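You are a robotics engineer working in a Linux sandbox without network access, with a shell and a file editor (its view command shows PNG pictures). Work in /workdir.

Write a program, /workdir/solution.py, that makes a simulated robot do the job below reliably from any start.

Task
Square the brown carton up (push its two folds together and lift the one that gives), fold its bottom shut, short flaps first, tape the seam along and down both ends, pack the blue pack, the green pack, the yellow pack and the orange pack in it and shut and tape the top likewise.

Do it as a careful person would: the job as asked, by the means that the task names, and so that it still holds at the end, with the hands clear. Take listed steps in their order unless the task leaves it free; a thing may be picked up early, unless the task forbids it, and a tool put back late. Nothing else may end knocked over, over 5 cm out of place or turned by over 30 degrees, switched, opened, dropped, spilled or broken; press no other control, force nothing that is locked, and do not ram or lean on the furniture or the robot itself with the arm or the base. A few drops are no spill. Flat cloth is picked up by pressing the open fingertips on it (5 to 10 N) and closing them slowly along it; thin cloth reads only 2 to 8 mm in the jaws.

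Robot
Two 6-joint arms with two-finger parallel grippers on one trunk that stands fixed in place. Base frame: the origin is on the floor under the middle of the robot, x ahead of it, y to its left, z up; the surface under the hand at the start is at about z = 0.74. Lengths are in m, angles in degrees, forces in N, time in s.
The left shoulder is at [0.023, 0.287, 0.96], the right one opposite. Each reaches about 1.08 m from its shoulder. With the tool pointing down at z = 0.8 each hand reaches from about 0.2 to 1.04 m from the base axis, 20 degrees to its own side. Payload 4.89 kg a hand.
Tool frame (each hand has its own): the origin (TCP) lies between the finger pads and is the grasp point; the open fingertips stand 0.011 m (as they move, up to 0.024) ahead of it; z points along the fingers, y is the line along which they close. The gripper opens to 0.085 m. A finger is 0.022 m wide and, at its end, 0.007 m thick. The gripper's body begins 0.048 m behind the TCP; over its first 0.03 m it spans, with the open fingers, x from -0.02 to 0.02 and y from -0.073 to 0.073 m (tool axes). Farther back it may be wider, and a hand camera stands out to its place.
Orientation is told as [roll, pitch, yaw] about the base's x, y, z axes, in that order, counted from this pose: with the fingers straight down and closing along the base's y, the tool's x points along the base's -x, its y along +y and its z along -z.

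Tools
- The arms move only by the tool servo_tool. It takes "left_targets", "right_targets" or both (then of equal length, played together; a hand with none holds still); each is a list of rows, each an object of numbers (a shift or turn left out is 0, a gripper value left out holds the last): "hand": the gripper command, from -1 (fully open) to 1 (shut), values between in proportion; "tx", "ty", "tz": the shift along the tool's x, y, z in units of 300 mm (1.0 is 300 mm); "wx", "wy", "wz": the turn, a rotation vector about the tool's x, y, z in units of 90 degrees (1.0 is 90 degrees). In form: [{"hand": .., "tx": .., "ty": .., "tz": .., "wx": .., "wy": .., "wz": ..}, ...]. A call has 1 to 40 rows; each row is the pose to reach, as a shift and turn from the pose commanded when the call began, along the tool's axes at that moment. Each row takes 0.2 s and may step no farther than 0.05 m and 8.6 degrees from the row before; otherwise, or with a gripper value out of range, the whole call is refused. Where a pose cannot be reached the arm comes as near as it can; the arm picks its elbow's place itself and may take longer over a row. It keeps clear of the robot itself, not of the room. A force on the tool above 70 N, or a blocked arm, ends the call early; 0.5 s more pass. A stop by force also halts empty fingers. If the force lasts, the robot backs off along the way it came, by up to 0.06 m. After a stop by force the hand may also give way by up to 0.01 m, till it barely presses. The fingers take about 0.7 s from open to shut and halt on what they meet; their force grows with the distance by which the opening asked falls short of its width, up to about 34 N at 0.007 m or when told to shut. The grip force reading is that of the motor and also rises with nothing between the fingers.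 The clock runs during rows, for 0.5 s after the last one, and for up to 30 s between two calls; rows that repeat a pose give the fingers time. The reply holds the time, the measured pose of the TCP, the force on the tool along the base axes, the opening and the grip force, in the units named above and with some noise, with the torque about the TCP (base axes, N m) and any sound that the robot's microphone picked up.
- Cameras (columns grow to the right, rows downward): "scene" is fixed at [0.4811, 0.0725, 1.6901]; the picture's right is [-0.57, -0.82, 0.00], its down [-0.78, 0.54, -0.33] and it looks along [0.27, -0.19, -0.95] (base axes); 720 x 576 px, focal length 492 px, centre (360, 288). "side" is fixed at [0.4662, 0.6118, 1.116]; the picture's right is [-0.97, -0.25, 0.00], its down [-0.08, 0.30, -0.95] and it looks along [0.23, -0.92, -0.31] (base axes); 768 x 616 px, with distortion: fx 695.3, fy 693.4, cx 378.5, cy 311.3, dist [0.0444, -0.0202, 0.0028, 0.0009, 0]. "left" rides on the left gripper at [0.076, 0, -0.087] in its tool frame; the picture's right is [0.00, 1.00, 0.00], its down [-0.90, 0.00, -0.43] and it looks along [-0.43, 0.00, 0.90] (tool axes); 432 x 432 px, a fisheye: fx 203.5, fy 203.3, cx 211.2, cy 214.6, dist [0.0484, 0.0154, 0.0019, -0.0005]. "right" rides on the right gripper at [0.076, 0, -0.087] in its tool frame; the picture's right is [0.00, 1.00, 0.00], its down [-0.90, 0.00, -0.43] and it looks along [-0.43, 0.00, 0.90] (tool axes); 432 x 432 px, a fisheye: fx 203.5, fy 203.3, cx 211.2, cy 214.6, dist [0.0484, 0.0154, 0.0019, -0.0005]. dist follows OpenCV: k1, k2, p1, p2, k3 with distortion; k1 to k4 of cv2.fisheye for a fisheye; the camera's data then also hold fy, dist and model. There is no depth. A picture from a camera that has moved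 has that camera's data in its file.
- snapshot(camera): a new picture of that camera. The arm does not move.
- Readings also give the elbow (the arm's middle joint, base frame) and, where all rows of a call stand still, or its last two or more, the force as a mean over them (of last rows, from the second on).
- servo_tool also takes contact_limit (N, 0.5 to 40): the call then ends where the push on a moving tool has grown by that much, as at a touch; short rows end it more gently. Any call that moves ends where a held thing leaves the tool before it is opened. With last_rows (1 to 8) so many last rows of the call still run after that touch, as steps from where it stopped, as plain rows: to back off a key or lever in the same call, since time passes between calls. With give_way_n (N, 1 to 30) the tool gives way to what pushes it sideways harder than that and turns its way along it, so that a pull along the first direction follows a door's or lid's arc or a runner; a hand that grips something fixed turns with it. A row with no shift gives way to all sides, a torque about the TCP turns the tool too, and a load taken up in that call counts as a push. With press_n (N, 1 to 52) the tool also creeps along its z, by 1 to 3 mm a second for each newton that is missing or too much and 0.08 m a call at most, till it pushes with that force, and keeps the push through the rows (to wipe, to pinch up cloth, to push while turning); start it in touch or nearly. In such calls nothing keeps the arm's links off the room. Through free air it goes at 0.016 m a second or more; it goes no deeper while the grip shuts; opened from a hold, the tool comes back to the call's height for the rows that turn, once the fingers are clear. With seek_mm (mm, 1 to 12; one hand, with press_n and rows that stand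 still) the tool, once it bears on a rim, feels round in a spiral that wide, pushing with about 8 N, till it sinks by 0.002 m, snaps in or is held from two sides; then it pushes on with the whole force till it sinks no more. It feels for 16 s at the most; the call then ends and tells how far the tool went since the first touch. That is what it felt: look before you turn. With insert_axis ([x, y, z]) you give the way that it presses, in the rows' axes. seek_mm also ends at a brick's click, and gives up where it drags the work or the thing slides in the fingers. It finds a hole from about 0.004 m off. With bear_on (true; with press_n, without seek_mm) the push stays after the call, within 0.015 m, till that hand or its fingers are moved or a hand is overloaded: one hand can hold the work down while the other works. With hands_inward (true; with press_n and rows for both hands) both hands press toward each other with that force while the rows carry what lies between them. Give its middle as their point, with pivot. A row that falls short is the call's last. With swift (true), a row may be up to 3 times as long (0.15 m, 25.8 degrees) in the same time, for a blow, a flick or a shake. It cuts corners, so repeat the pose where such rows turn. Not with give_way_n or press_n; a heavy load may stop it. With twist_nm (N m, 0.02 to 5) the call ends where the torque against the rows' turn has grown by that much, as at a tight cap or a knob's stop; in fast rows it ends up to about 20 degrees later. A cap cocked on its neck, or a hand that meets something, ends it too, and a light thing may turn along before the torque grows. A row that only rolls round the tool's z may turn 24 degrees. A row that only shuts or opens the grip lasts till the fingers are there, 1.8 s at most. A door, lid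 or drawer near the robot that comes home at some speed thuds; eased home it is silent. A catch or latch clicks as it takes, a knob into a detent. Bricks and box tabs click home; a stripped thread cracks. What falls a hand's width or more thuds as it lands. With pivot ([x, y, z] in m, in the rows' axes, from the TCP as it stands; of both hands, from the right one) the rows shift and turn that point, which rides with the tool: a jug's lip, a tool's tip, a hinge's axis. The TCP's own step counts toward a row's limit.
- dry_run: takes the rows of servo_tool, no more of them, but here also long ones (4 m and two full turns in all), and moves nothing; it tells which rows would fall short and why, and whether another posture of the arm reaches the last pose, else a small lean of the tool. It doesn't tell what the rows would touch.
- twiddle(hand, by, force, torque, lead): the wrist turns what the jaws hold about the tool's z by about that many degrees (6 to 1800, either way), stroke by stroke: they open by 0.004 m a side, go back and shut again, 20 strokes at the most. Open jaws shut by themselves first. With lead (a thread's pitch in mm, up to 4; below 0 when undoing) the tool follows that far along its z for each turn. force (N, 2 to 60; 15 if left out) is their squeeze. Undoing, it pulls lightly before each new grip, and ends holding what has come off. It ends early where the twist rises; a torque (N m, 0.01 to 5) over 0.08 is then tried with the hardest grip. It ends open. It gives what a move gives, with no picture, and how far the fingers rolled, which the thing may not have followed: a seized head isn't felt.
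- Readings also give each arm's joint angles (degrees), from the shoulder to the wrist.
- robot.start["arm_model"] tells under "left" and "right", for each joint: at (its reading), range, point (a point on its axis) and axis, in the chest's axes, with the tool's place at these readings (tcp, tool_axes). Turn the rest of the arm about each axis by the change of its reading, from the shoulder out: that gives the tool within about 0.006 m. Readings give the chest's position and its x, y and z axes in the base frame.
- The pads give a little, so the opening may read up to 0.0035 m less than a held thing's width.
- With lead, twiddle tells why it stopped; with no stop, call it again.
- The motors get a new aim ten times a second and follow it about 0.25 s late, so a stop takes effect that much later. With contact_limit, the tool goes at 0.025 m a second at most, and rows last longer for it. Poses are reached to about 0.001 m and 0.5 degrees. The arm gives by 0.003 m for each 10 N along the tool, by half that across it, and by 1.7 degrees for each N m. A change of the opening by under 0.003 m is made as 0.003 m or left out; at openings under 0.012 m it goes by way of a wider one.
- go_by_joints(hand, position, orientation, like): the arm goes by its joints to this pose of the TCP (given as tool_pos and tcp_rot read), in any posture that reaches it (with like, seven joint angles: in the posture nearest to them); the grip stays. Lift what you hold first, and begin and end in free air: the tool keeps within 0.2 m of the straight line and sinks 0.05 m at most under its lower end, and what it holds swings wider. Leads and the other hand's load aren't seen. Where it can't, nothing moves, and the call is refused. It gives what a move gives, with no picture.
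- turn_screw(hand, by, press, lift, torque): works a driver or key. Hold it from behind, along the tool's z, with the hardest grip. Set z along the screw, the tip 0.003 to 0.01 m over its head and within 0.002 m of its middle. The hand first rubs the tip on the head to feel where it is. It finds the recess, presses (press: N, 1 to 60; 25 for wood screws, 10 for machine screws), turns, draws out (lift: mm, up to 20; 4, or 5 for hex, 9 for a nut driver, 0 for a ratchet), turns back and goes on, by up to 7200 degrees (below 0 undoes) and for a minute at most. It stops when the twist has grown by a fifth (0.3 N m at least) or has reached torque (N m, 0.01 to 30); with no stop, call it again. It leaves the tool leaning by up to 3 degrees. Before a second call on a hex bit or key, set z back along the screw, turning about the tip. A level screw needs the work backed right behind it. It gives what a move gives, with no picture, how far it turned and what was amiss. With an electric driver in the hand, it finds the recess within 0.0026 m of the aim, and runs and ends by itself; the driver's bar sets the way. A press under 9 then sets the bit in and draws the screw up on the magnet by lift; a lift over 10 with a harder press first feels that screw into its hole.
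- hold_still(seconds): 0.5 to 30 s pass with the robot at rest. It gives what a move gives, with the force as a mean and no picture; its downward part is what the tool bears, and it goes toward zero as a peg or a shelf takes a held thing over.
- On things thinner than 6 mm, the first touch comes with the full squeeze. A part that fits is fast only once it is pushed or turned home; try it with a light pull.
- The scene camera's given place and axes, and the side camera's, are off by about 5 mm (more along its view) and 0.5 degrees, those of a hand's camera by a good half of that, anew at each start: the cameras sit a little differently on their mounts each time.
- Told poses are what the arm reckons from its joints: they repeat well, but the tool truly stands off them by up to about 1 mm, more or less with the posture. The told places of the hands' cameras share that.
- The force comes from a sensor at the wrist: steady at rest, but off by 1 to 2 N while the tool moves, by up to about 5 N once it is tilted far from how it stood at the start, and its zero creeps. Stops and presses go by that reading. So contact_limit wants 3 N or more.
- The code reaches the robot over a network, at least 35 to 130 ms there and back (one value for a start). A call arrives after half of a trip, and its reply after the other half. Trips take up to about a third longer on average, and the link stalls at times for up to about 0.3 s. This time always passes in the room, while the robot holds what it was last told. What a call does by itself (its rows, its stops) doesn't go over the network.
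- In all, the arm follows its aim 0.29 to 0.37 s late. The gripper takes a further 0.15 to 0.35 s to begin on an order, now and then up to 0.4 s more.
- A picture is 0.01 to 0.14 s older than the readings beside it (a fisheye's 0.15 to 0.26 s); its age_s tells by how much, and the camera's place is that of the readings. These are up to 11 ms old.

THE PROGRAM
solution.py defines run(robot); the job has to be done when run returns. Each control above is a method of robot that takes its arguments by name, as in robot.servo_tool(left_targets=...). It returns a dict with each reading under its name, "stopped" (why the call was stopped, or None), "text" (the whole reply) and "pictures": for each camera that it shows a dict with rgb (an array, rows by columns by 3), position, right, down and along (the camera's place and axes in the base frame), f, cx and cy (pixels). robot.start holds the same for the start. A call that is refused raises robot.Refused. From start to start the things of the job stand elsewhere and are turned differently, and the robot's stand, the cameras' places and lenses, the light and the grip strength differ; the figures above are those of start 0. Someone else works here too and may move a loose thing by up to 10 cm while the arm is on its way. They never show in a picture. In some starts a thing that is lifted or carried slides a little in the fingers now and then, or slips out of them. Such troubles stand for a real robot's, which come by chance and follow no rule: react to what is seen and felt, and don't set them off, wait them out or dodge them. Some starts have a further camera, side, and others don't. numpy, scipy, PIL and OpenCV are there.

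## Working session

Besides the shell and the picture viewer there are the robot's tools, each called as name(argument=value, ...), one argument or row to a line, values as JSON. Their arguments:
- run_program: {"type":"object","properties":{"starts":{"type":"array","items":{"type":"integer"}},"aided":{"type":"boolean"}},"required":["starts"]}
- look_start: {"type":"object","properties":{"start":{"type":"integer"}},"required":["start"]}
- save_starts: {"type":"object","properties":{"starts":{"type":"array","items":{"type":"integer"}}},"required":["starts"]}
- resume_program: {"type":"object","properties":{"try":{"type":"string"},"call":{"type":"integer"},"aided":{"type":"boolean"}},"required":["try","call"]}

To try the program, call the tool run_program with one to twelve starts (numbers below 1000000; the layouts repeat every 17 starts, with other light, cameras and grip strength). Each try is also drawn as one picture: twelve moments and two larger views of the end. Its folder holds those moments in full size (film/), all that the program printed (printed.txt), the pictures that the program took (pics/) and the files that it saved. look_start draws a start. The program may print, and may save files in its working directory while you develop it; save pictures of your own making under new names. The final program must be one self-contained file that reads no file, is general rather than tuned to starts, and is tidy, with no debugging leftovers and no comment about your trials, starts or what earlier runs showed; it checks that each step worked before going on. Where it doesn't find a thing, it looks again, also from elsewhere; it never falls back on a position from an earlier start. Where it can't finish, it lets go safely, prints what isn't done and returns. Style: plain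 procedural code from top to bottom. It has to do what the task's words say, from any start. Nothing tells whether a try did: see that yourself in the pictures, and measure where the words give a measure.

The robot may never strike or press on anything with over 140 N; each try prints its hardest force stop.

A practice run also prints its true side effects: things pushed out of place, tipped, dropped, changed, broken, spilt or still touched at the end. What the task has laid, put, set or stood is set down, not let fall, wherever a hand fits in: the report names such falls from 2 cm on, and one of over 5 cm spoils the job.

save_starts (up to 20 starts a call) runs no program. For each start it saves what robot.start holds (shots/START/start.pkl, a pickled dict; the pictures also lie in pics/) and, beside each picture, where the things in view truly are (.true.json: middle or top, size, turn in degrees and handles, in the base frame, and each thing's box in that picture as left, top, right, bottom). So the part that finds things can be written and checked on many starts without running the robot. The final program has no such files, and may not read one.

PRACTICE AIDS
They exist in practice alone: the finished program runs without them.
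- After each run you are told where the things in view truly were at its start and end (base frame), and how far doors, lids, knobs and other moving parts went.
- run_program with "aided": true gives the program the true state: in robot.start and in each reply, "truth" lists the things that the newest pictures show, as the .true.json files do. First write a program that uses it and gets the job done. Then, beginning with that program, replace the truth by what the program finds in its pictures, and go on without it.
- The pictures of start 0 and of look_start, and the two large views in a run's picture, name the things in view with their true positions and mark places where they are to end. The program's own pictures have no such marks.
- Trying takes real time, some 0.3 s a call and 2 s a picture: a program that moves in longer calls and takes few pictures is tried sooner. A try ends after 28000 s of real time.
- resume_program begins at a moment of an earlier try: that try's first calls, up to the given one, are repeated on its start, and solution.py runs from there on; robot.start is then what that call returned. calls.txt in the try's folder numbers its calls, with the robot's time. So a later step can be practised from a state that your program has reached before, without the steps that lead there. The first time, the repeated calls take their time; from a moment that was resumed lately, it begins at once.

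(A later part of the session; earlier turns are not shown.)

```bash
cd /workdir; cat src/4_carton.py
```

```text
# ---------------------------------------------------------------- room on the bench

def pack_balls(but=None):
    return [[*frame[:3, 3], np.hypot(*size[:2]) / 2] for name, (frame, size) in world["packs"].items() if name != but]


def gun_balls():
    parts = [(HUB, ROLL_RADIUS), (ROLLER, 0.02), (HANDLE_END, 0.015), (GUN_GRIP + [-0.03, 0, 0], 0.02)]
    return [[*place(world["gun"], point), radius] for point, radius in parts]


def lying_depth():
    """The x of a lying carton: at the bench's front, so that wrists below the bench's top have room."""
    return max(world["edge"] + 0.065, 0.6)


def opening_place(flat):
    """Where to slide the flat carton to have room for a hand at each fold; None if it lies well enough."""
    balls = pack_balls() + gun_balls()
    half = np.array([FLAT_LENGTH / 2, HALF_HEIGHT + FLAP, 0.1])
    x = lying_depth()

    def merit(goal):
        way = min(clearance(between(flat, goal, share), half, balls) for share in (0.2, 0.4, 0.6, 0.8, 1.0))
        folds = clearance(goal, np.array([FLAT_LENGTH / 2 + 0.035, 0.04, 0.1]), balls)
        return (min(way, 0.015) + min(folds, 0.03) - 0.4 * abs(goal[0, 3] - x) - 0.03 * abs(goal[1, 3] + 0.17)
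                - 0.0004 * abs(heading_of(goal) + 90))

    best = max((level_pose(x, y, heading) for y in np.arange(-0.5, 0.0, 0.01) for heading in (-100, -90, -80)),
               key=merit)
    return None if merit(flat) > merit(best) - 0.009 else best


def standing_place(state, heading):
    """Where the carton is set down: as near the robot's middle as the packs leave room for it and the hands."""
    x = lying_depth() if state in ("tube", "on its side") else max(world["edge"] + 0.115, 0.71)
    half = np.array([0.175, 0.125, 0.2] if state == "on its side" else [0.115, 0.085, 0.2])
    room = 0.045 if state == "upright" else 0.015
    wanted = -0.1 if world["packs"] else world["carton"][1, 3]

    def merit(goal):
        return (min(clearance(goal, half, pack_balls()), room) + min(clearance(goal, half, gun_balls()), 0.05)
                - 0.1 * abs(goal[1, 3] - wanted) - 2 * max(0, -0.31 - goal[1, 3]) * (state != "on its side"))

    return max((level_pose(x, y, heading, CENTRE_HEIGHT[state]) for y in np.arange(-0.45, 0.0, 0.005)), key=merit)


# ---------------------------------------------------------------- squaring the carton up

def slide_flat(flat, goal):
    """Slides and turns the flat carton on the bench, under a fingertip of each hand."""
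    spots = {"left": [-0.13, -0.015, FLAT_THICKNESS], "right": [0.09, -0.015, FLAT_THICKNESS]}
    leans = {"left": toward(-35) * 0.7, "right": toward(10) * 0.4}

    def fingers_on(frame, above):
        return {hand: touching(place(frame, spots[hand]) + UP * above, UP,
                               tool_axes(leans[hand] - UP, -leans[hand]), SHUT) for hand in HANDS}

    grip(left=SHUT, right=SHUT)
    come_down(0.92, **fingers_on(flat, 0.012))
    tare(*HANDS)
    move(step=0.004, **fingers_on(flat, 0.0))
    depths = {hand: bear(hand, 8) for hand in HANDS}
    # The fingertips creep on the board, so they go a little farther than the carton has to.
    way = [fingers_on(between(flat, goal, share), 0.0) for share in np.linspace(0, 1.1, 9)[1:]]
    move(step=0.01, **{hand: [shifted(step[hand], -UP * depths[hand]) for step in way] for hand in HANDS})
    rise(0.92, *HANDS)


def push_folds(flat):
    """Pushes the two folds together, lifts the right one, and bends it past square against its spring."""
    u, v = flat[:3, 0], flat[:3, 1]
    hinge, wall, opening = np.array([0.03, 0.003]), 0.149, 0.05

    def drift(angle):
        return u * 0.06 * np.clip((angle - 50) / 35, 0, 1)

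    def left(beyond, angle=0.0, height=0.001):
        axes = tool_axes(blend(blend(-UP, v, 20), u, np.clip((angle - 50) * 0.6, 0, 20)), -u)
        height += FINGER_WIDTH / 2 * abs(axes[2, 0]) + FINGER_THICKNESS * abs(axes[2, 1])
        return touching(place(flat, [-FLAT_LENGTH / 2 - beyond, 0, height]) + drift(angle), -u, axes, SHUT)

    def right(along, height, angle=0.0):
        axes = tool_axes(blend(-UP, u, np.interp(angle, [10, 86, 96, 120, 140], [0, 42, 55, 55, 45])), u)
        pad = [-FINGER_WIDTH / 2, 0, fingertips(opening) - 0.008]
        return tool_with(pad, place(flat, [along, 0, height]) + drift(angle), axes)

    def on_arc(angle, press):
        fold = hinge + wall * toward(angle)[:2]
        share = np.clip((angle - 70) / 15, 0, 1)
        outward = unit(unit(fold + [FLAT_LENGTH / 2, -hinge[1]]) * (1 - share) + np.array([0.2, 1]) * share)
        return right(*(fold - outward * press), angle)

    grip(left=SHUT, right=opening)
    come_down(0.92, left=left(0.012, height=0.03), right=right(FLAT_LENGTH / 2 + 0.012, 0.04))
    tare(*HANDS)
    move(step=0.008, left=left(0.012), right=right(FLAT_LENGTH / 2 + 0.012, 0.009))
    if max(push_on(hand, UP) for hand in HANDS) > 12:
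        raise Trouble("a finger has come down on the carton")
    move(step=0.003, left=left(-0.005), right=right(FLAT_LENGTH / 2 - 0.014, 0.009))
    world["folds lifted"] = True
    arc = ((10, 0.011), (20, 0.011), (35, 0.004), (50, 0.004), (60, 0), (70, 0), (80, 0), (86, 0), (86, 0.005))
    move(step=0.01, left=[left(-0.003, angle) for angle, _ in arc], right=[on_arc(*point) for point in arc])
    # Bearing down on the fold keeps the carton from sliding, while the left hand eases off and up to the stop.
    move(step=0.002, left=left(0.006, 86), right=on_arc(86, 0.006))
    move(left=[shifted(link["aim"]["left"], UP * up - u * back) for up, back in ((0.05, 0.04), (0.22, 0.22))])
    move(step=0.008, right=[on_arc(*point) for point in ((90, 0.007), (96, 0.008), (104, 0.008), (115, 0.008),
                                                         (130, 0.005), (141, 0.003))])
    bent = push_on("right", UP) > 9
    move(step=0.01, right=[on_arc(angle, -0.003) for angle in (130, 115, 100, 90)])
    move(step=0.02, right=shifted(link["aim"]["right"], UP * 0.03))
    rise(1.02, "right")
    if not bent:
        raise Trouble("the carton has not bent past square")
    return shifted(flat, drift(90) - u * 0.07 + UP * CENTRE_HEIGHT["tube"])


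def square_up():
    """Slides the flat carton to where the hands have room, and opens it into a tube."""
    states = ("half open", "flat", "tube") if world["folds lifted"] else ("flat",)
    flat = see_carton(*states, reach=0.18)
    if world["state"] == "tube":
        return
    for _ in range(3):
        goal = opening_place(flat)
        if goal is None:
            break
        slide_flat(flat, goal)
        world["carton"] = goal
        flat = see_carton(*states[:2])
    world.update(carton=push_folds(flat), state="tube")


# ---------------------------------------------------------------- turning the carton over

def squeezing(box, pitch, beyond):
    """Both hands at the carton's end walls, pitched about the seam; at pitch 0 they point down."""
    poses = {}
    for hand, side in zip(HANDS, (-1, 1)):
        outward = side * box[:3, 0]
        axes = tool_axes(blend(blend(-UP, -box[:3, 1], pitch), -outward, 30), outward)
        wall = box[:3, 3] + outward * (HALF_LENGTH + BOARD / 2 + beyond)
        poses[hand] = tool_with([-FINGER_WIDTH / 2, 0, fingertips(0.06)], wall, axes)
    return poses


def over_ends(box, pitch):
    """Both hands in free air, on their way to or from the carton's end walls."""
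    return {hand: raised(hand, target, box[2, 3] + 0.19) for hand, target in squeezing(box, pitch, 0.045).items()}


def carrying(box, goal, pitch, roll):
    """The paths of the two hands that carry the squeezed carton to the goal, rolling it away from the robot."""
    start = squeezing(box, pitch, -0.004)
    low, high = box[2, 3] - BENCH, goal[2, 3] - BENCH
    paths = {hand: [] for hand in HANDS}
    for share in np.linspace(0, 1, 13):
        frame = between(box, goal, share)
        frame[2, 3] = BENCH + 0.012 + blend(low, high, roll * share)
        motion = frame @ pose([0, 0, 0], turn([1, 0, 0], -roll * share)) @ np.linalg.inv(box)
        for hand in HANDS:
            paths[hand].append(motion @ start[hand])
    return paths


def pitch_for(box, goal, roll):
    """A pitch of the hands with which both arms can carry the carton to the goal, or None."""
    for pitch in (-70, -62, -78, -85) if roll else (-35, -25, -45, -15, -55):
        first, last = squeezing(box, pitch, 0.025), squeezing(goal, pitch + roll, 0.025)
        paths = carrying(box, goal, pitch, roll)
        if (all(reaches(hand, first[hand], *paths[hand][::3], last[hand]) for hand in HANDS)
                and all(reaches(hand, over_ends(box, pitch)[hand], first[hand]) for hand in HANDS)
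                and all(reaches(hand, last[hand], over_ends(goal, pitch + roll)[hand]) for hand in HANDS)):
            return pitch
    return None


def carry(box, goal, roll):
    """Squeezes the end walls, which also squares the carton, and moves it to the goal."""
    pitch = pitch_for(box, goal, roll)
    if pitch is None:
        raise Trouble("the carton is out of reach")
    grip(left=0.06, right=0.06)
    travel(**over_ends(box, pitch))
    if move(step=0.005, touch=12, **squeezing(box, pitch, 0.022)):
        raise Trouble("a hand has come down on the carton")
    tare(*HANDS)
    move(step=0.005, **squeezing(box, pitch, -0.004))
    if push_on("right", box[:3, 0]) - push_on("left", box[:3, 0]) < 8:
        raise Trouble("the carton is not between the hands")
    move(step=0.02, **carrying(box, goal, pitch, roll))
    move(step=0.005, **{hand: [squeezing(goal, pitch + roll, beyond)[hand] for beyond in (-0.004, 0.022)]
                        for hand in HANDS})
    move(**over_ends(goal, pitch + roll))
    world["carton"] = goal


def roll_over(before, after):
    """Rolls the carton a quarter turn about its seam."""
    box = see_carton(before, after)
    headings = (-90, -80, -70) if after == "on its side" else (WORK_HEADING, -60, -75, -90)
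    for _ in range(3):
        if world["state"] == after:
            return
        goals = [standing_place(after, heading) for heading in headings if abs(heading_of(box) + 90) < 18]
        goal = next((goal for goal in goals if pitch_for(box, goal, 90) is not None), None)
        if goal is None:
            carry(box, standing_place(before, -85), 0)
            box = see_carton(before)
        else:
            carry(box, goal, 90)
            box = see_carton(after, before)
    if world["state"] != after:
        raise Trouble("the carton has not rolled over")


def set_for_work(state):
    """Brings the carton to the place and heading at which it is folded and taped."""
    for _ in range(3):
        box, goal = see_carton(state), standing_place(state, WORK_HEADING)
        distance, angle = gap_between(box, goal)
        if distance < 0.025 and angle < 7:
            return box
        carry(box, goal, 0)
    raise Trouble("the carton does not stay in its place")


# ---------------------------------------------------------------- folding

def on_flap(hinge, inward, angle, out, axes, opening, finger=0):
    """The tool pose that has a fingertip on the outer face of a flap, this far out from its hinge."""
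    normal = blend(-inward, UP, angle)
    return touching(hinge + out * blend(UP, inward, angle) + normal * BOARD / 2, normal, axes, opening, finger)


def fold_short_flaps(box):
    """Folds both short flaps at once; the open right hand is left holding the two down."""
    along, across = box[:3, 0], box[:3, 1]
    upright = tool_axes(-UP, -across)

    def far(angle):
        hinge = place(box, [HALF_LENGTH, -0.03, SHORT_HINGE])
        return on_flap(hinge, -along, angle, 0.06, upright, OPEN, np.sign(upright[:, 1] @ along))

    def near(angle):
        hinge, out = place(box, [-HALF_LENGTH, -0.03, SHORT_HINGE]), np.interp(angle, [10, 80], [0.058, 0.028])
        return on_flap(hinge, along, angle, out, tool_axes(along * 0.8 - UP, -along), SHUT)

    grip(left=SHUT, right=OPEN)
    come_down(box[2, 3] + 0.19, left=near(-20), right=far(-20))
    tare(*HANDS)
    move(step=0.008, left=[near(angle) for angle in (0, 15, 30, 50, 70, 90, 97)],
         right=[far(angle) for angle in (0, 15, 30, 42, 52, 62, 75, 85, 96)])
    if not 1.5 < push_on("right", UP) < 30:
        raise Trouble("the short flaps are not down")
    move(left=[shifted(near(97), UP * up - along * back) for up, back in ((0.03, 0.03), (0.12, 0.05))])


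def fold_long_flap(hand, box, side, leans):
    """Folds one long flap with the shut fingers, pushing through the carton's middle, and bears on it."""
    along, inward = box[:3, 0], -side * box[:3, 1]
    hinge = place(box, [0, side * HALF_WIDTH, HALF_HEIGHT])

    def sweep(lean):
        axes = tool_axes(along * lean + inward * 0.42 - UP, -along if hand == "left" else -inward)
        path = [on_flap(hinge, inward, angle, np.interp(angle, [0, 90], [0.064, 0.053]), axes, SHUT)
                for angle in (-20, 0, 15, 30, 45, 60, 75, 90)]
        return [shifted(path[0], UP * 0.035)] + path

    path = sweep(least_lean(hand, sweep, leans))
    grip(**{hand: SHUT})
    if gap_between(link["aim"][hand], path[0])[0] > 0.3:
        travel(**{hand: raised(hand, path[0], box[2, 3] + 0.19)})
    move(**{hand: path[:2]})
    tare(hand)
    if move(step=0.008, touch=25, **{hand: path[2:]}):
        raise Trouble("a long flap jams")
    bear(hand, 13)


def fold_flaps(box):
    """Folds the short flaps, then the long ones; the left hand is left holding both long ones down."""
    along, across = box[:3, 0], box[:3, 1]
    holding = not world["short flaps in"]
    if holding:
        fold_short_flaps(box)
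    fold_long_flap("left", box, 1, (0.6, 0.8, 1.0, 1.2, 1.4))
    world["short flaps in"] = True
    if holding:
        box = shifted(box, -across * 0.006)
        move(step=0.02, right=[shifted(link["aim"]["right"], by) for by in (UP * 0.02, UP * 0.1 - across * 0.02)])
    fold_long_flap("right", box, -1, (-0.15,))

    opening, axes = 0.05, tool_axes(along * 0.7 - UP, -along)

    def astride(angle):
        out = np.interp(angle, [30, 90], [0.06, HALF_WIDTH - (opening + FINGER_THICKNESS) / 2])
        hinge = place(box, [-0.085, HALF_WIDTH, HALF_HEIGHT])
        return on_flap(hinge, -across, angle, out, axes, opening, np.sign(axes[:, 1] @ across))

    move(step=0.015, left=[shifted(link["aim"]["left"], UP * up + across * out)
                           for up, out in ((0.02, 0.005), (0.045, 0.03))])
    grip(left=opening)
    move(left=astride(20))
    tare("left")
    move(step=0.008, left=[astride(angle) for angle in (45, 60, 75, 90)])
    bear("left", 10)
    rise(box[2, 3] + 0.19, "right")
    bear("left", 18)
    tips = place(tool_pose("left"), [0, 0, fingertips(opening)])
    if abs(tips[2] - box[2, 3] - HALF_HEIGHT - 0.008) > 0.012:
        raise Trouble("the long flaps are not flat")
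    world["carton"] = box
```

```bash
cd /workdir; cat src/5_tape.py src/7_run.py; cat dev/bv.sh dev/bf.sh
```

```text
# ---------------------------------------------------------------- taping

def close_on_handle(grasp, width):
    """Brings the fingers to the gun's handle and shuts them; opens them again if it is not between them."""
    grip(right=0.065)
    come_down(1.0, right=shifted(grasp, UP * 0.06))
    if move(step=0.005, touch=8, right=grasp):
        return False
    grip(right=SHUT)
    if grips("right", width):
        return True
    grip(right=0.065)
    return False


def lay_gun_flat(tipped):
    """Takes a gun that stands on its edge by the handle, and tilts it till it settles on its side plate."""
    side = max((1, -1), key=lambda side: roll_shown(tipped, side))
    along, handle = tipped[:3, 0], place(tipped, [-0.12, 0.031 - ROLL_RADIUS, 0])
    grasp = pose(handle, tool_axes(blend(-UP, along, 15), -along))
    tilted = pose(handle + UP * 0.012, turn(along, -45 * side) @ grasp[:3, :3])
    if not close_on_handle(grasp, HANDLE_SIZE[2]):
        return
    move(step=0.004, swing=3, right=[shifted(grasp, UP * 0.012), tilted])
    grip(right=0.06)
    move(step=0.008, right=shifted(tilted, -tilted[:3, 2] * 0.08))


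def fetch_gun():
    """Drags the gun back by its handle, if it has fallen far from its place."""
    goal = world["gun home"] @ pose(HANDLE_END + [0.055, 0, 0.003], tool_axes(-UP, toward(180)))
    handle = see_fallen_handle()
    if handle is None or np.linalg.norm(handle[0] - goal[:3, 3]) < 0.12:
        return
    middle, along = handle
    outward = unit((middle - shoulder("right")) * [1, 1, 0])

    def path(lean):
        grasp = pose(middle, tool_axes(blend(-UP, outward, lean), -along))
        return [shifted(grasp, -grasp[:3, 2] * 0.1), grasp, shifted(grasp, UP * 0.02 - outward * 0.1),
                shifted(goal, UP * 0.05)]

    hover, grasp, *way = path(least_lean("right", path, range(5, 65, 10)))
    grip(right=0.06)
    come_down(1.0, right=hover)
    move(step=0.005, touch=5, right=grasp)
    grip(right=SHUT)
    if reading("right", "finger_gap") > 0.012:
        move(step=0.01, swing=3, right=way)
        move(step=0.004, touch=10, right=goal)
        world["gun"] = world["gun home"]
    grip(right=0.065)
    move(step=0.01, right=shifted(link["aim"]["right"], -link["aim"]["right"][:3, 2] * 0.08))
    rise(1.0, "right")


def lift_gun(grasp):
    """Lifts the gun and tells whether it sits well in the fingers. Notes where it belongs."""
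    if not close_on_handle(grasp, HANDLE_SIZE[1]):
        return False
    handle = see_handle()
    if np.any(abs(handle[:3]) > [16, 10, 10]):
        grip(right=0.065)
        return False
    if world["gun home"] is None:
        world["gun home"] = world["gun"]
    world["held"] = {"name": "tape gun", "hand": "right", "width": HANDLE_SIZE[1], "handle": handle}
    move(step=0.01, right=shifted(grasp, UP * 0.03))
    rise(0.97, "right")
    return see_gun_hold()[1]


def put_gun_back():
    """Lowers the held gun onto the place that it was taken from."""
    home = world["gun"] = world["gun home"]
    travel(right=raised("right", home @ gun_hold(), 1.0))
    rest = home @ see_gun_hold()[0]
    move(step=0.025, right=shifted(rest, UP * 0.025))
    move(step=0.004, touch=3, right=shifted(rest, -UP * 0.008))
    world["held"] = None
    grip(right=0.06)
    rise(1.0, "right")


def take_gun():
    """Picks the gun up, again and again till it sits well in the fingers."""
    for _ in range(6):
        if world["gun home"] is not None:
            fetch_gun()
        gun = see_gun()
        try:
            if gun[2, 2] < 0.5:
                lay_gun_flat(gun)
            elif lift_gun(gun @ gun_hold()):
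                return
            elif world["held"]:
                put_gun_back()
        except Slip as slip:
            print(f"Picking the tape gun up: {slip}.")
        rise(1.0, "right")
    raise Trouble("the tape gun cannot be picked up")


def return_gun():
    """Sees to it that the gun lies where it was taken from."""
    if world["gun home"] is None:
        return
    for _ in range(3):
        if world["held"]:
            put_gun_back()
        distance, angle = gap_between(see_gun(), world["gun home"])
        if distance < 0.02 and angle < 10:
            world["gun home"] = None
            return
        take_gun()
    raise Trouble("the tape gun does not stay in its place")


def gun_at(box, along, height, lean):
    """The gun with its roller at this place over the seam, its handle leaning the way it travels."""
    x, z = blend(-UP, box[:3, 0], lean), -box[:3, 1]
    return tool_with(ROLLER, place(box, [along, 0, height]), np.column_stack([x, np.cross(z, x), z]))


def roll(box, *stations, step=0.005):
    """Moves the roller through stations (along, height, lean), allowing for how the gun now sits in the fingers."""
    hold, _ = see_gun_hold()
    link["heard"] = ""
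    move(step=step, swing=3, right=[gun_at(box, *station) @ hold for station in stations])


def stroke(box, *stations):
    """Rolls on, and listens that tape comes off the roll in one piece."""
    roll(box, *stations)
    if "rip" not in link["heard"] or "snap" in link["heard"]:
        raise Trouble("the tape does not follow the roller")


def hold_beside(box):
    """Takes the left hand off the seam, to hold the carton down beside it."""
    along, across = box[:3, 0], box[:3, 1]

    def beside(lean):
        axes = tool_axes(along * lean - across * 0.6 - UP, -along)
        return [touching(place(box, [-0.05, 0.058, HALF_HEIGHT + above]), UP, axes, SHUT)
                for above in (0.04, 0.014, 0.002)]

    path = beside(least_lean("left", beside, (0.5, 0.7, 0.9, 1.1)))
    move(step=0.008, left=shifted(link["aim"]["left"], UP * 0.04 - along * 0.02))
    grip(left=SHUT)
    move(left=path[:2])
    tare("left")
    move(step=0.004, left=path[2])
    bear("left", 22)


def lay_strip(box):
    """Rolls the tape up the far end wall, along the seam and down the near end wall, and cuts it."""
    along = box[:3, 0]
    bear("left", 18)  # any stop of the right hand has eased the left one's hold too
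    travel(right=gun_at(box, 0.16, 0.1, 0) @ gun_hold())
    roll(box, (0.14, 0.006, 0), step=0.02)
    roll(box, (0.135, 0.006, 0))
    tare("right")
    roll(box, (0.114, 0.006, 0))
    box = shifted(box, -along * (bear("right", 6.5, along, give=0.0015) - 0.0065))
    roll(box, (0.1075, 0.014, 0))

    height = 0.059
    stroke(box, (0.1075, 0.024, 0), (0.110, 0.04, 10), (0.112, 0.052, 20), (0.112, 0.058, 20), (0.108, 0.0605, 20),
           (0.099, height, 20))
    for station, lean in zip(np.linspace(0.0695, -0.108, 7), (20, 22, 26, 31, 37, 44, 50)):
        if -0.03 < station < 0:
            hold_beside(box)
        height -= bear("right", 7.5, give=0.0007, deepest=0.007)
        stroke(box, (station, height, lean))

    # Pressed onto the edge, the leaning gun would jam; so it goes round the edge clear of it.
    roll(box, (-0.116, 0.063, 55), (-0.128, 0.06, 58), (-0.129, 0.045, 58))
    tare("right")
    roll(box, (-0.121, 0.044, 58))
    wall = -0.121 + bear("right", 7.5, -along, give=0.0007)
    stroke(box, (wall, 0.012, 58))
    for lean in (50, 45, 41, 37, 33):
        roll(box, (wall, 0.012, lean))
        if "snap" in link["heard"]:
            break
    roll(box, (-0.13, 0.014, lean), (-0.15, 0.016, lean))
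    move(step=0.02, right=shifted(link["aim"]["right"], UP * 0.1))


# ---------------------------------------------------------------- the job

def withdraw(hand):
    """Backs a hand away from whatever it touches, and up."""
    here = link["aim"][hand] = tool_pose(hand)
    if here[2, 3] < 1.05:
        back = shifted(here, UP * 0.01 - here[:3, 2] * 0.025)
        if not reaches(hand, back):
            back = shifted(back, unit(shoulder(hand) - here[:3, 3]) * 0.025)
        move(step=0.015, **{hand: back})
        move(step=0.02, **{hand: raised(hand, back, 1.05)})


def let_go():
    """Puts back what a hand still holds, and parks both hands."""
    withdraw("left")
    if world["held"] and "handle" in world["held"]:
        park("left")
        move(step=0.01, right=shifted(tool_pose("right"), UP * 0.12))
        put_gun_back()
    withdraw("right")
    if world["held"]:
        set_down(world["held"]["from"], 0.09)
    park(*HANDS)


def attempt(title, step, *arguments):
    """Does a step, again after letting go if it has not worked; tells whether it is done."""
    for tries in range(6):
        try:
            if tries:
                let_go()
            step(*arguments)
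            return True
        except Trouble as trouble:
            print(f"Trying to {title}: {trouble}.")
    return False


def shut_and_tape(before, after):
    """Folds the upper flaps and tapes them; before and after are the carton's states."""
    fold_flaps(see_carton(after) if world["short flaps in"] else set_for_work(before))
    box = see_carton(after)
    take_gun()
    lay_strip(box)
    rise(box[2, 3] + 0.16, "left")
    park("left")
    attempt("put the tape gun back", return_gun)
    check_tape(see_carton(after))
    world["short flaps in"] = False


def run(robot):
    link.update(robot=robot, reply=robot.start)
    steps = [("draw the hands back", let_go),
             ("find the things on the bench", survey),
             ("square the carton up", square_up),
             ("stand it bottom up", roll_over, "tube", "standing"),
             ("shut and tape its bottom", shut_and_tape, "standing", "bottom up"),
             ("lay it on its side", roll_over, "bottom up", "on its side"),
             ("stand it upright", roll_over, "on its side", "upright"),
             ("set it ready for packing", set_for_work, "upright"),
             *[(f"pack the {name} pack", pack_one, name) for name in PACKS],
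             ("shut and tape its top", shut_and_tape, "upright", "closed")]
    tidying = [("let go", let_go), ("put the tape gun back", return_gun), ("take the hands clear", let_go)]
    while steps and attempt(*steps[0]):
        steps.pop(0)
    undone = [title for title, *_ in steps] + [title for title, step in tidying if not attempt(title, step)]
    print(f"Not done: {'; '.join(undone)}." if undone else "The carton is packed, shut and taped.")
#!/bin/bash
# real vision + logging (works aided or not); extra files may override run
cd /workdir; cat src/[1-7]_*.py dev/aid.py dev/aid3.py "$@" > solution.py; python3 -m py_compile solution.py
#!/bin/bash
# final build
cd /workdir; cat src/[1-7]_*.py > solution.py; python3 -m py_compile solution.py
```

```bash
cd /workdir; cat src/6_packs.py; ls runs/081_start147 runs/081_start147/pics | head -150; cat runs/081_start147/printed.txt; cat dev/calls.py dev/res2.py dev/aid.py dev/aid3.py
```

```text
# ---------------------------------------------------------------- packing

def pack_hold(size, side, lean):
    """The pose of the tool in a pack's frame, with the camera to one side (a heading) and the wrist leaning there."""
    return pose([0, 0, 0.028 - size[2] / 2], tool_axes(blend(-UP, -toward(side), lean), toward(side)))


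def held_width(size, side):
    return size[0] if side % 180 else size[1]


def room_for(balls, name):
    """The smallest gap between some balls and the carton or a pack other than the named one."""
    blocks = [(frame, np.array(size) / 2) for other, (frame, size) in world["packs"].items() if other != name]
    return min(clearance(*block, balls) for block in blocks + [(world["carton"], OPEN_CARTON)])


def arm_clearance(hand, name, target, opening):
    """The smallest gap between an arm at this pose and the carton, the other packs and the bench; -1 out of reach."""
    angles = posture(hand, target)
    if angles is None:
        return -1.0
    apart = (min(opening, OPEN) + FINGER_THICKNESS) / 2
    tips = grid([-0.01, 0.01], [-apart, apart], [0.01], [0.0]).reshape(-1, 4)
    body, tips = (np.column_stack([place(target, balls[:, :3]), balls[:, 3]]) for balls in (HAND_BALLS, tips))
    balls = np.vstack([body, arm_balls(hand, angles)])
    return min(room_for(np.vstack([balls, tips]), name), *(balls[:, 2] - balls[:, 3] - BENCH))


def place_in_carton(size, side):
    """The frame of a pack on the lower of two piles, turned so that the hand's camera is toward the middle."""
    end = min((-1, 1), key=lambda end: round(pile_at(place(world["carton"], [end * 0.048, 0, 0])), 3))
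    point = place(world["carton"], [end * 0.048, 0, 0])
    return level_pose(*point[:2], heading_of(world["carton"]) + 90 + 90 * end + side, pile_at(point) + size[2] / 2)


def workable(hand, name, grasp, width):
    """Whether the hand can get to this pose on the bench, and away from it, past the carton."""
    hover = shifted(grasp, UP * 0.09)
    if any(arm_clearance(hand, name, stop, width + 0.02) < 0.004 for stop in (grasp, hover)):
        return False
    way = [[*point, 0.05] for point in np.linspace(hover[:3, 3], raised(hand, hover, 0.99)[:3, 3], 5)]
    return clearance(world["carton"], OPEN_CARTON, way) > 0


def direct_way(name, frame, size):
    """The hand and the side of a hold with which the pack goes straight into the carton, if any does."""
    ways = []
    for hand, side in [(hand, side) for hand in HANDS for side in (0, 180)]:
        hold = pack_hold(size, side, 12)
        grasp, inside = frame @ hold, place_in_carton(size, side) @ hold
        if workable(hand, name, grasp, size[1]) and reaches(hand, inside, shifted(inside, UP * 0.2)):
            ways.append((min(arm_clearance(hand, name, grasp, SHUT), 0.02), posture(hand, grasp)[2], hand, side))
    return (*max(ways)[2:], 12, None) if ways else None


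def free_for_pack(name, point, room):
    """Whether a pack at this point is well on the bench, this far from the other things."""
    return (0.05 < point[0] - world["edge"] < 0.34 and point[1] < world["left"]
            and clearance(pose(point, np.eye(3)), np.zeros(3), pack_balls(but=name) + gun_balls()) > room
            and clearance(world["carton"], OPEN_CARTON, [*point, 0]) > room)


def relay_way(name, frame, size):
    """A hand, a hold and a free place on the bench from which the pack can go on into the carton."""
    spots = grid(world["edge"] + np.arange(0.06, 0.22, 0.05), np.arange(-0.45, 0.25, 0.03), [frame[2, 3]])
    spots = sorted((spot for spot in spots.reshape(-1, 3) if free_for_pack(name, spot, 0.05)),
                   key=lambda spot: np.linalg.norm(spot - frame[:3, 3]) + 2 * np.linalg.norm(spot - shoulder("right"))
                   - free_for_pack(name, spot, 0.075))
    for hand, side, lean in [(hand, side, lean) for sides in ((0, 180), (90, 270))
                             for lean in (12, -10, 25, -25, 38, -38) for hand in HANDS for side in sides]:
        hold, width = pack_hold(size, side, lean), held_width(size, side)
        if width > OPEN - 0.012 or not workable(hand, name, frame @ hold, width):
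            continue
        for spot in [spot for spot in spots if hand == "right" or spot[1] > world["carton"][1, 3]]:
            for goal in [pose(spot, turn(UP, heading_of(frame) + swing)) for swing in (0, 30, -30, 60, -60, 90, -90)]:
                if workable(hand, name, goal @ hold, width) and direct_way(name, goal, size):
                    return hand, side, lean, goal
    return None


def pushing_path(frame, size, slide, axes):
    """The poses in which shut fingers come down behind a pack, slide it and leave again."""
    back = -unit(slide)
    overhang = max(0.0, back @ axes[:, 2]) / -axes[2, 2] * (size[2] - 0.008)
    behind = frame[:3, 3] + UP * (0.016 - size[2] / 2) + back * (abs(back @ frame[:3, :3]) @ size / 2 + overhang)
    on, loose, away = touching(behind, back, axes, SHUT), back * 0.008, -axes[:, 2]
    return [shifted(on, by) for by in (loose + away * 0.15, loose + away * 0.05, loose,
                                       slide, slide + loose, slide + loose + away * 0.15)]


def slide_way(name, frame, size):
    """A slide that gives the hands more room at a pack or brings it nearer; with a hand and its path."""
    def merit(slide):
        room = max(arm_clearance(hand, name, shifted(frame, slide) @ pack_hold(size, side, lean), size[1] + 0.02)
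                   for hand in HANDS for side in (0, 180) for lean in (12, -25, 25))
        return np.clip(room, -0.03, 0.02) - 0.1 * np.linalg.norm(frame[:3, 3] + slide - shoulder("left"))

    def free(slide):
        footprint = place(frame, grid(*[np.linspace(-1, 1, 5) * (span / 2 - 0.004) for span in size[:2]], [0]))
        swept = [[*(point + slide * share), 0] for point in footprint.reshape(-1, 3) for share in (0.4, 0.7, 1.0)]
        return room_for(swept, name) > 0 and free_for_pack(name, frame[:3, 3] + slide, 0.0)

    slides = [frame[:3, :3] @ toward(side) * length for side in (0, 90, 180, 270) for length in (0.04, 0.07, 0.1)]
    slants = [tool_axes(toward(heading) * lean - UP, toward(heading + camera)) for lean in (0.2, 0.5, 0.9, 1.2)
              for camera in (180, 0) for heading in sorted(range(-150, 151, 30), key=abs)]
    for slide in sorted(filter(free, slides), key=merit, reverse=True):
        for hand, axes in [(hand, axes) for axes in slants for hand in HANDS]:
            path = pushing_path(frame, size, slide, axes)
            if all(arm_clearance(hand, name, stop, SHUT) > 0.008 for stop in path[::-1]):
                return slide, hand, path
    raise Trouble(f"the {name} pack cannot be reached")


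def slide_pack(name, frame, size):
    """Pushes a pack that neither hand can take to a better place."""
    slide, hand, path = slide_way(name, frame, size)
    grip(**{hand: SHUT})
    come_down(0.99, **{hand: path[0]})
    move(step=0.02, **{hand: path[1]})
    if move(step=0.005, touch=6, **{hand: path[2]}):
        raise Trouble(f"the fingers find no room behind the {name} pack")
    move(step=0.008, **{hand: path[3:]})
    world["packs"][name] = shifted(frame, slide), size
    rise(0.99, hand)
    park(hand)


def take_pack(name):
    """Picks a pack up. Returns the side of the hold and, if it cannot go straight in, a place to relay it to."""
    frame, size = world["packs"][name]
    for _ in range(5):
        way = direct_way(name, frame, size) or relay_way(name, frame, size)
        if way is None:
            slide_pack(name, frame, size)
            see_carton("upright", reach=0.05, swing=15)
            park("right")
            frame, size = see_pack(name)
            continue
        hand, side, lean, relay = way
        hold, width = pack_hold(size, side, lean), held_width(size, side)
        grip(**{hand: width + 0.02})
        come_down(1.0, **{hand: shifted(frame @ hold, UP * 0.09)})
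        seen = note_packs(snapshot(hand), name)
        if seen is not None and world["packs"][name][1] == size:
            seen = min((seen, seen @ pose([0, 0, 0], turn(UP, 180))), key=lambda one: gap_between(frame, one)[1])
            shift, angle = gap_between(frame, seen)
            if shift < 0.02 and angle < 12:
                frame = seen
                break
        rise(1.0, hand)
        park(hand)
        frame, size = see_pack(name)
    else:
        raise Trouble(f"the {name} pack cannot be reached")
    move(step=0.02, **{hand: shifted(frame @ hold, UP * 0.04)})
    if move(step=0.005, touch=6, **{hand: frame @ hold}):
        raise Trouble(f"the fingers have come down on the {name} pack")
    grip(**{hand: SHUT})
    if not grips(hand, width):
        raise Trouble(f"the {name} pack is not between the fingers")
    world["packs"][name] = frame, size
    world["held"] = {"name": f"{name} pack", "hand": hand, "width": width, "pack": name, "hold": hold, "from": frame}
    move(step=0.015, **{hand: shifted(frame @ hold, UP * 0.08)})
    rise(0.99, hand)
    return side, relay


def set_down(goal, clear):
    """Lowers the held pack, upright over the last stretch (clear), onto what lies under the goal, and lets go."""
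    name, hand, hold, width = (world["held"][key] for key in ("pack", "hand", "hold", "width"))
    travel(**{hand: raised(hand, goal @ hold, 0.99)})
    world["packs"][name] = goal, world["packs"][name][1]
    move(step=0.02, **{hand: [shifted(goal @ hold, UP * above) for above in (clear, 0.03)]})
    move(step=0.004, touch=3, **{hand: shifted(goal @ hold, -UP * 0.015)})
    world["held"] = None
    grip(**{hand: width + 0.012})
    move(step=0.02, **{hand: shifted(goal @ hold, UP * clear)})
    rise(0.99, hand)
    park(hand)


def pack_one(name):
    """Moves a pack till it is seen in the carton."""
    park(*HANDS)
    for _ in range(4):
        if in_carton(see_pack(name)[0][:3, 3]):
            world["packed"][name] = world["packs"].pop(name)
            return
        side, relay = take_pack(name)
        if relay is None:
            set_down(place_in_carton(world["packs"][name][1], side), 0.19)
        else:
            set_down(relay, 0.09)
    raise Trouble(f"the {name} pack is not in the carton")


runs/081_start147:
calls.txt
film
film.png
pics
printed.txt
solution.py

runs/081_start147/pics:
000_left.json
000_left.png
000_right.json
000_right.png
000_scene.json
000_scene.png
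000_side.json
000_side.png
008_right.json
008_right.png
011_right.json
011_right.png
013_right.json
013_right.png
016_right.json
016_right.png
020_left.json
020_left.png
022_left.json
022_left.png
026_right.json
026_right.png
044_right.json
044_right.png
063_right.json
063_right.png
076_right.json
076_right.png
077_right.json
077_right.png
114_right.json
114_right.png
116_right.json
116_right.png
123_right.json
123_right.png
127_right.json
127_right.png
129_right.json
129_right.png
131_right.json
131_right.png
133_right.json
133_right.png
137_right.json
137_right.png
139_right.json
139_right.png
153_right.json
153_right.png
163_right.json
163_right.png
193_right.json
193_right.png
195_right.json
195_right.png
197_right.json
197_right.png
199_right.json
199_right.png
201_right.json
201_right.png
203_right.json
203_right.png
210_right.json
210_right.png
213_right.json
213_right.png
216_right.json
216_right.png
218_right.json
218_right.png
220_right.json
220_right.png
224_right.json
224_right.png
226_right.json
226_right.png
230_right.json
230_right.png
239_right.json
239_right.png
249_right.json
249_right.png
274_right.json
274_right.png
276_right.json
276_right.png
278_right.json
278_right.png
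280_right.json
280_right.png
283_right.json
283_right.png
285_right.json
285_right.png
291_right.json
291_right.png
294_right.json
294_right.png
296_right.json
296_right.png
299_right.json
299_right.png
301_right.json
301_right.png
306_right.json
306_right.png
308_right.json
308_right.png
321_right.json
321_right.png
330_right.json
330_right.png
357_right.json
357_right.png
359_right.json
359_right.png
361_right.json
361_right.png
363_right.json
363_right.png
365_right.json
365_right.png
367_right.json
367_right.png
374_right.json
374_right.png
377_right.json
377_right.png
379_right.json
379_right.png
381_right.json
381_right.png
383_right.json
383_right.png
387_right.json
387_right.png
389_right.json
389_right.png
393_right.json
Trying to shut and tape its bottom: the right hand finds nothing to press on.
Trying to shut and tape its bottom: the tape does not follow the roller.
Trying to shut and tape its bottom: the right hand finds nothing to press on.
Trying to shut and tape its bottom: the tape does not follow the roller.
Trying to shut and tape its bottom: the right hand finds nothing to press on.
Trying to shut and tape its bottom: the tape does not follow the roller.
Not done: shut and tape its bottom; lay it on its side; stand it upright; set it ready for packing; pack the blue pack; pack the green pack; pack the yellow pack; pack the orange pack; shut and tape its top.
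import sys,glob
d=sorted(glob.glob('/workdir/runs/%s*'%sys.argv[1]))[0]
P=sorted((f.split('/')[-1] for f in glob.glob(d+'/pics/*.png')),key=lambda f:int(f.split('_')[0])); P=[p for p in P if not p.startswith('000')]
S=[l.split()[0] for l in open(d+'/calls.txt') if 'snapshot' in l]
print(' '.join('%s=%s'%(p[:-4],c) for p,c in zip(P,S) if int(sys.argv[2])<=int(p.split('_')[0])<=int(sys.argv[3])))
"""res2.py RUN n : appends a shim that restores the world logged at snapshot n and calls experiment()"""
import sys,glob,pickle,base64
d=sorted(glob.glob("/workdir/runs/%s*"%sys.argv[1]),key=len)[0]; marks,am=pickle.load(open(d+'/marks.pkl','rb')); n=int(sys.argv[2])
w=[e for e in pickle.load(open(d+'/log.pkl','rb')) if e['n']<=n][-1]['world']; bd=list(marks.values())[-1][2]
blob=base64.b64encode(pickle.dumps((w,am,bd))).decode()
open('/workdir/solution.py','a').write('''
import base64
def run(robot):
    w, am, link["board"] = pickle.loads(base64.b64decode(%r)); world.update(w); DEV["n"] = %d
    robot.start.update({"arm_model": am, "chest position": [0, 0, .96], "chest axes": np.eye(3)})
    link.update(robot=robot); servo(left_targets=[{"tx": 0.}], right_targets=[{"tx": 0.}])
    for h in HANDS: link["aim"][h] = tool_pose(h)
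    experiment()
'''%(blob,n))
# ---------------------------------------------------------------- DEV: truth in place of vision
import pickle, sys
np.set_printoptions(precision=4, suppress=True, linewidth=170)
DEV = {"n": 0, "log": [], "truth": {}, "fake": None, "seen": {}}
_servo = servo
LOG = open("moves.txt", "w"); _print = print
def print(*a, file=None, **k):
    _print(*a, file=LOG, flush=True)
    if file is None: _print(*a)
def where():
    f = sys._getframe(2); out = []
    while f:
        if f.f_code.co_name not in ("move", "servo", "run", "<module>", "<dictcomp>") and f.f_code.co_filename == where.__code__.co_filename: out.append("%s:%d" % (f.f_code.co_name, f.f_lineno))
        f = f.f_back
    return " ".join(out[:3])
def servo(**a):
    r = _servo(**a); DEV["n"] += 1
    if DEV["fake"] is None:
        odd = [l[:150] for l in r["text"].split("\n") if l.startswith("heard") or "out of reach" in l]
        if True:
            print(file=LOG, flush=True, *["%d t%.0f %s |" % (DEV["n"], r["time"], where())], *["%s %s F%s g%.4f" % (h[0], r[h + "_tool_pos"], r[h + "_wrist_force"], r[h + "_finger_gap"]) for h in HANDS], *[(r["stopped"] or "")[:90]], *odd)
    return r
def snapshot(camera):
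    r = link["robot"].snapshot(camera=camera); p = r["pictures"][camera]; DEV["n"] += 1; t = r.get("truth") or []
    if isinstance(t, dict): t = t.get("things", t)
    DEV["truth"] = {x["name"]: x for x in t}; DEV["seen"].update(DEV["truth"])
    if DEV["fake"] is None:
        DEV["log"].append(dict(n=DEV["n"], cam=camera, where=where(), truth=DEV["truth"], world=pickle.loads(pickle.dumps(world)), tool={h: tool_pose(h) for h in HANDS}, gap={h: float(reading(h, "finger_gap")) for h in HANDS}))
        pickle.dump(DEV["log"], open("log.pkl", "wb"))
    return p
def true_carton(T, state):
    if state == "flat":
        if "brown carton" in T: t = T["brown carton"]; return level_pose(*t["centre"][:2], t["yaw"]) @ pose([.075, 0, 0], np.eye(3))
        t = T["brown carton inside"]; return level_pose(*t["top"][:2], t["yaw"]) @ pose([.075, .042, 0], np.eye(3))
    A = []; B = []
    for e, s in (("bottom", -1), ("top", 1)):
        for n, p in (("front", [0, s * .048, -.0768]), ("back", [0, s * .048, .0768]), ("left", [-.1068, s * .0435, 0]), ("right", [.1068, s * .0435, 0])):
            t = T.get(f"brown carton {n} {e} flap")
            if t: A.append(p); B.append(t["pivot"])
    for n, p in (("", [0, 0, -.0768]), (" back wall", [0, 0, .0768]), (" left wall", [-.1068, 0, 0]), (" right wall", [.1068, 0, 0])):
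        t = T.get("brown carton" + n)
        if t: A.append(p); B.append(t["centre"])
    A = np.array(A); B = np.array(B); R = Rotation.align_vectors(B - B.mean(0), A - A.mean(0))[0].as_matrix()
    c = B.mean(0) - R @ A.mean(0)
    F = level_pose(c[0], c[1], heading_of(R), c[2] - BENCH)
    return F
def flap_text(T):
    return {n.replace("brown carton ", "").replace(" flap", "").replace(" bottom", "B").replace(" top", "T"): t["now"] for n, t in T.items() if "now" in t and abs(t["now"]) > .9 and n[-9:] not in ("back wall", "left wall")}
def true_thing(T, name, height):
    t = T[name]; return level_pose(*t["centre"][:2], t["yaw"], height)
def say(tag, F, *more):
    if DEV["fake"] is None: print("   >>", tag, F[:3, 3], "%.1f" % heading_of(F), *more)

# ---------------------------------------------------------------- DEV: real vision, logged against the truth
def snapshot(camera, raw=snapshot):
    return with_tints(raw(camera), camera)
def mm(F, G, mod=360): return "%.1f %.1f h%.1f" % (*((F - G)[:2, 3] * 1000), (heading_of(F) - heading_of(G) + mod / 2) % mod - mod / 2)
def note(*a): print("   >>", DEV["n"], *a, file=LOG)
def find_carton(picture, state, guess, reach, swing, raw=find_carton):
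    s, F = raw(picture, state, guess, reach, swing); e = ""
    try: e = mm(F, true_carton(DEV["truth"], state))
    except Exception: pass
    note("carton", state, "%.2f" % s, F[:2, 3], "%.1f" % heading_of(F), "| moved", mm(F, guess), "| err", e, "slots %.2f" % slots_shown(picture, F) if state == "flat" else "", flap_text(DEV["truth"]))
    return s, F
def find_gun(picture, raw=find_gun):
    F = raw(picture); note("gun", None if F is None else (F[:2, 3], round(heading_of(F))), mm(F, true_thing(DEV["truth"], "red tape gun", 0)) if F is not None and "red tape gun" in DEV["truth"] else "")
    return F
def find_pack(picture, name, raw=find_pack):
    s, F, size = raw(picture, name); t = DEV["truth"].get(name + " pack")
    note(name, "%.2f" % s, "" if F is None else F[:3, 3], "" if size in (None, PACKS[name]) else size, t and F is not None and mm(F, true_thing(DEV["truth"], name + " pack", 0), 180), t and (t["centre"], t["tilt"]))
    return s, F, size
def see_handle(raw=see_handle):
    q = raw(); t = DEV["truth"].get("red tape gun")
    r = None
    try:
        G = tool_pose("right") @ np.linalg.inv(gun_hold()); c = np.array(t["centre"]); h = np.array(t["handles"][0]); a = unit(G[:3, :3] @ DEV.get("hd", np.array([-.0935, -.016, 0]))); b = unit(h - c)
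        G = pose(c, Rotation.from_rotvec(np.cross(a, b)).as_matrix() @ G[:3, :3]); B = np.linalg.inv(world["carton"]); r = "roller %s" % (place(B, place(G, ROLLER)) * 1000).round(0)
    except Exception: pass
    note("handle", q.round(1), t and ((place(gun_hold(), place(np.linalg.inv(tool_pose("right")), t["centre"])) * 1000).round(1), t["tilt"]), r)
    return q
def tape_shown(picture, box, a, b, raw=tape_shown):
    v = raw(picture, box, a, b); note("tape", v); return v
_attempt = attempt
def attempt(title, *a):
    DEV.setdefault("marks", {})[title] = (DEV["n"], pickle.loads(pickle.dumps(world)), dict(link["board"])); pickle.dump((DEV["marks"], link["robot"].start.get("arm_model")), open("marks.pkl", "wb")); print("== %d %s" % (DEV["n"], title), file=LOG)
    return _attempt(title, *a)
```

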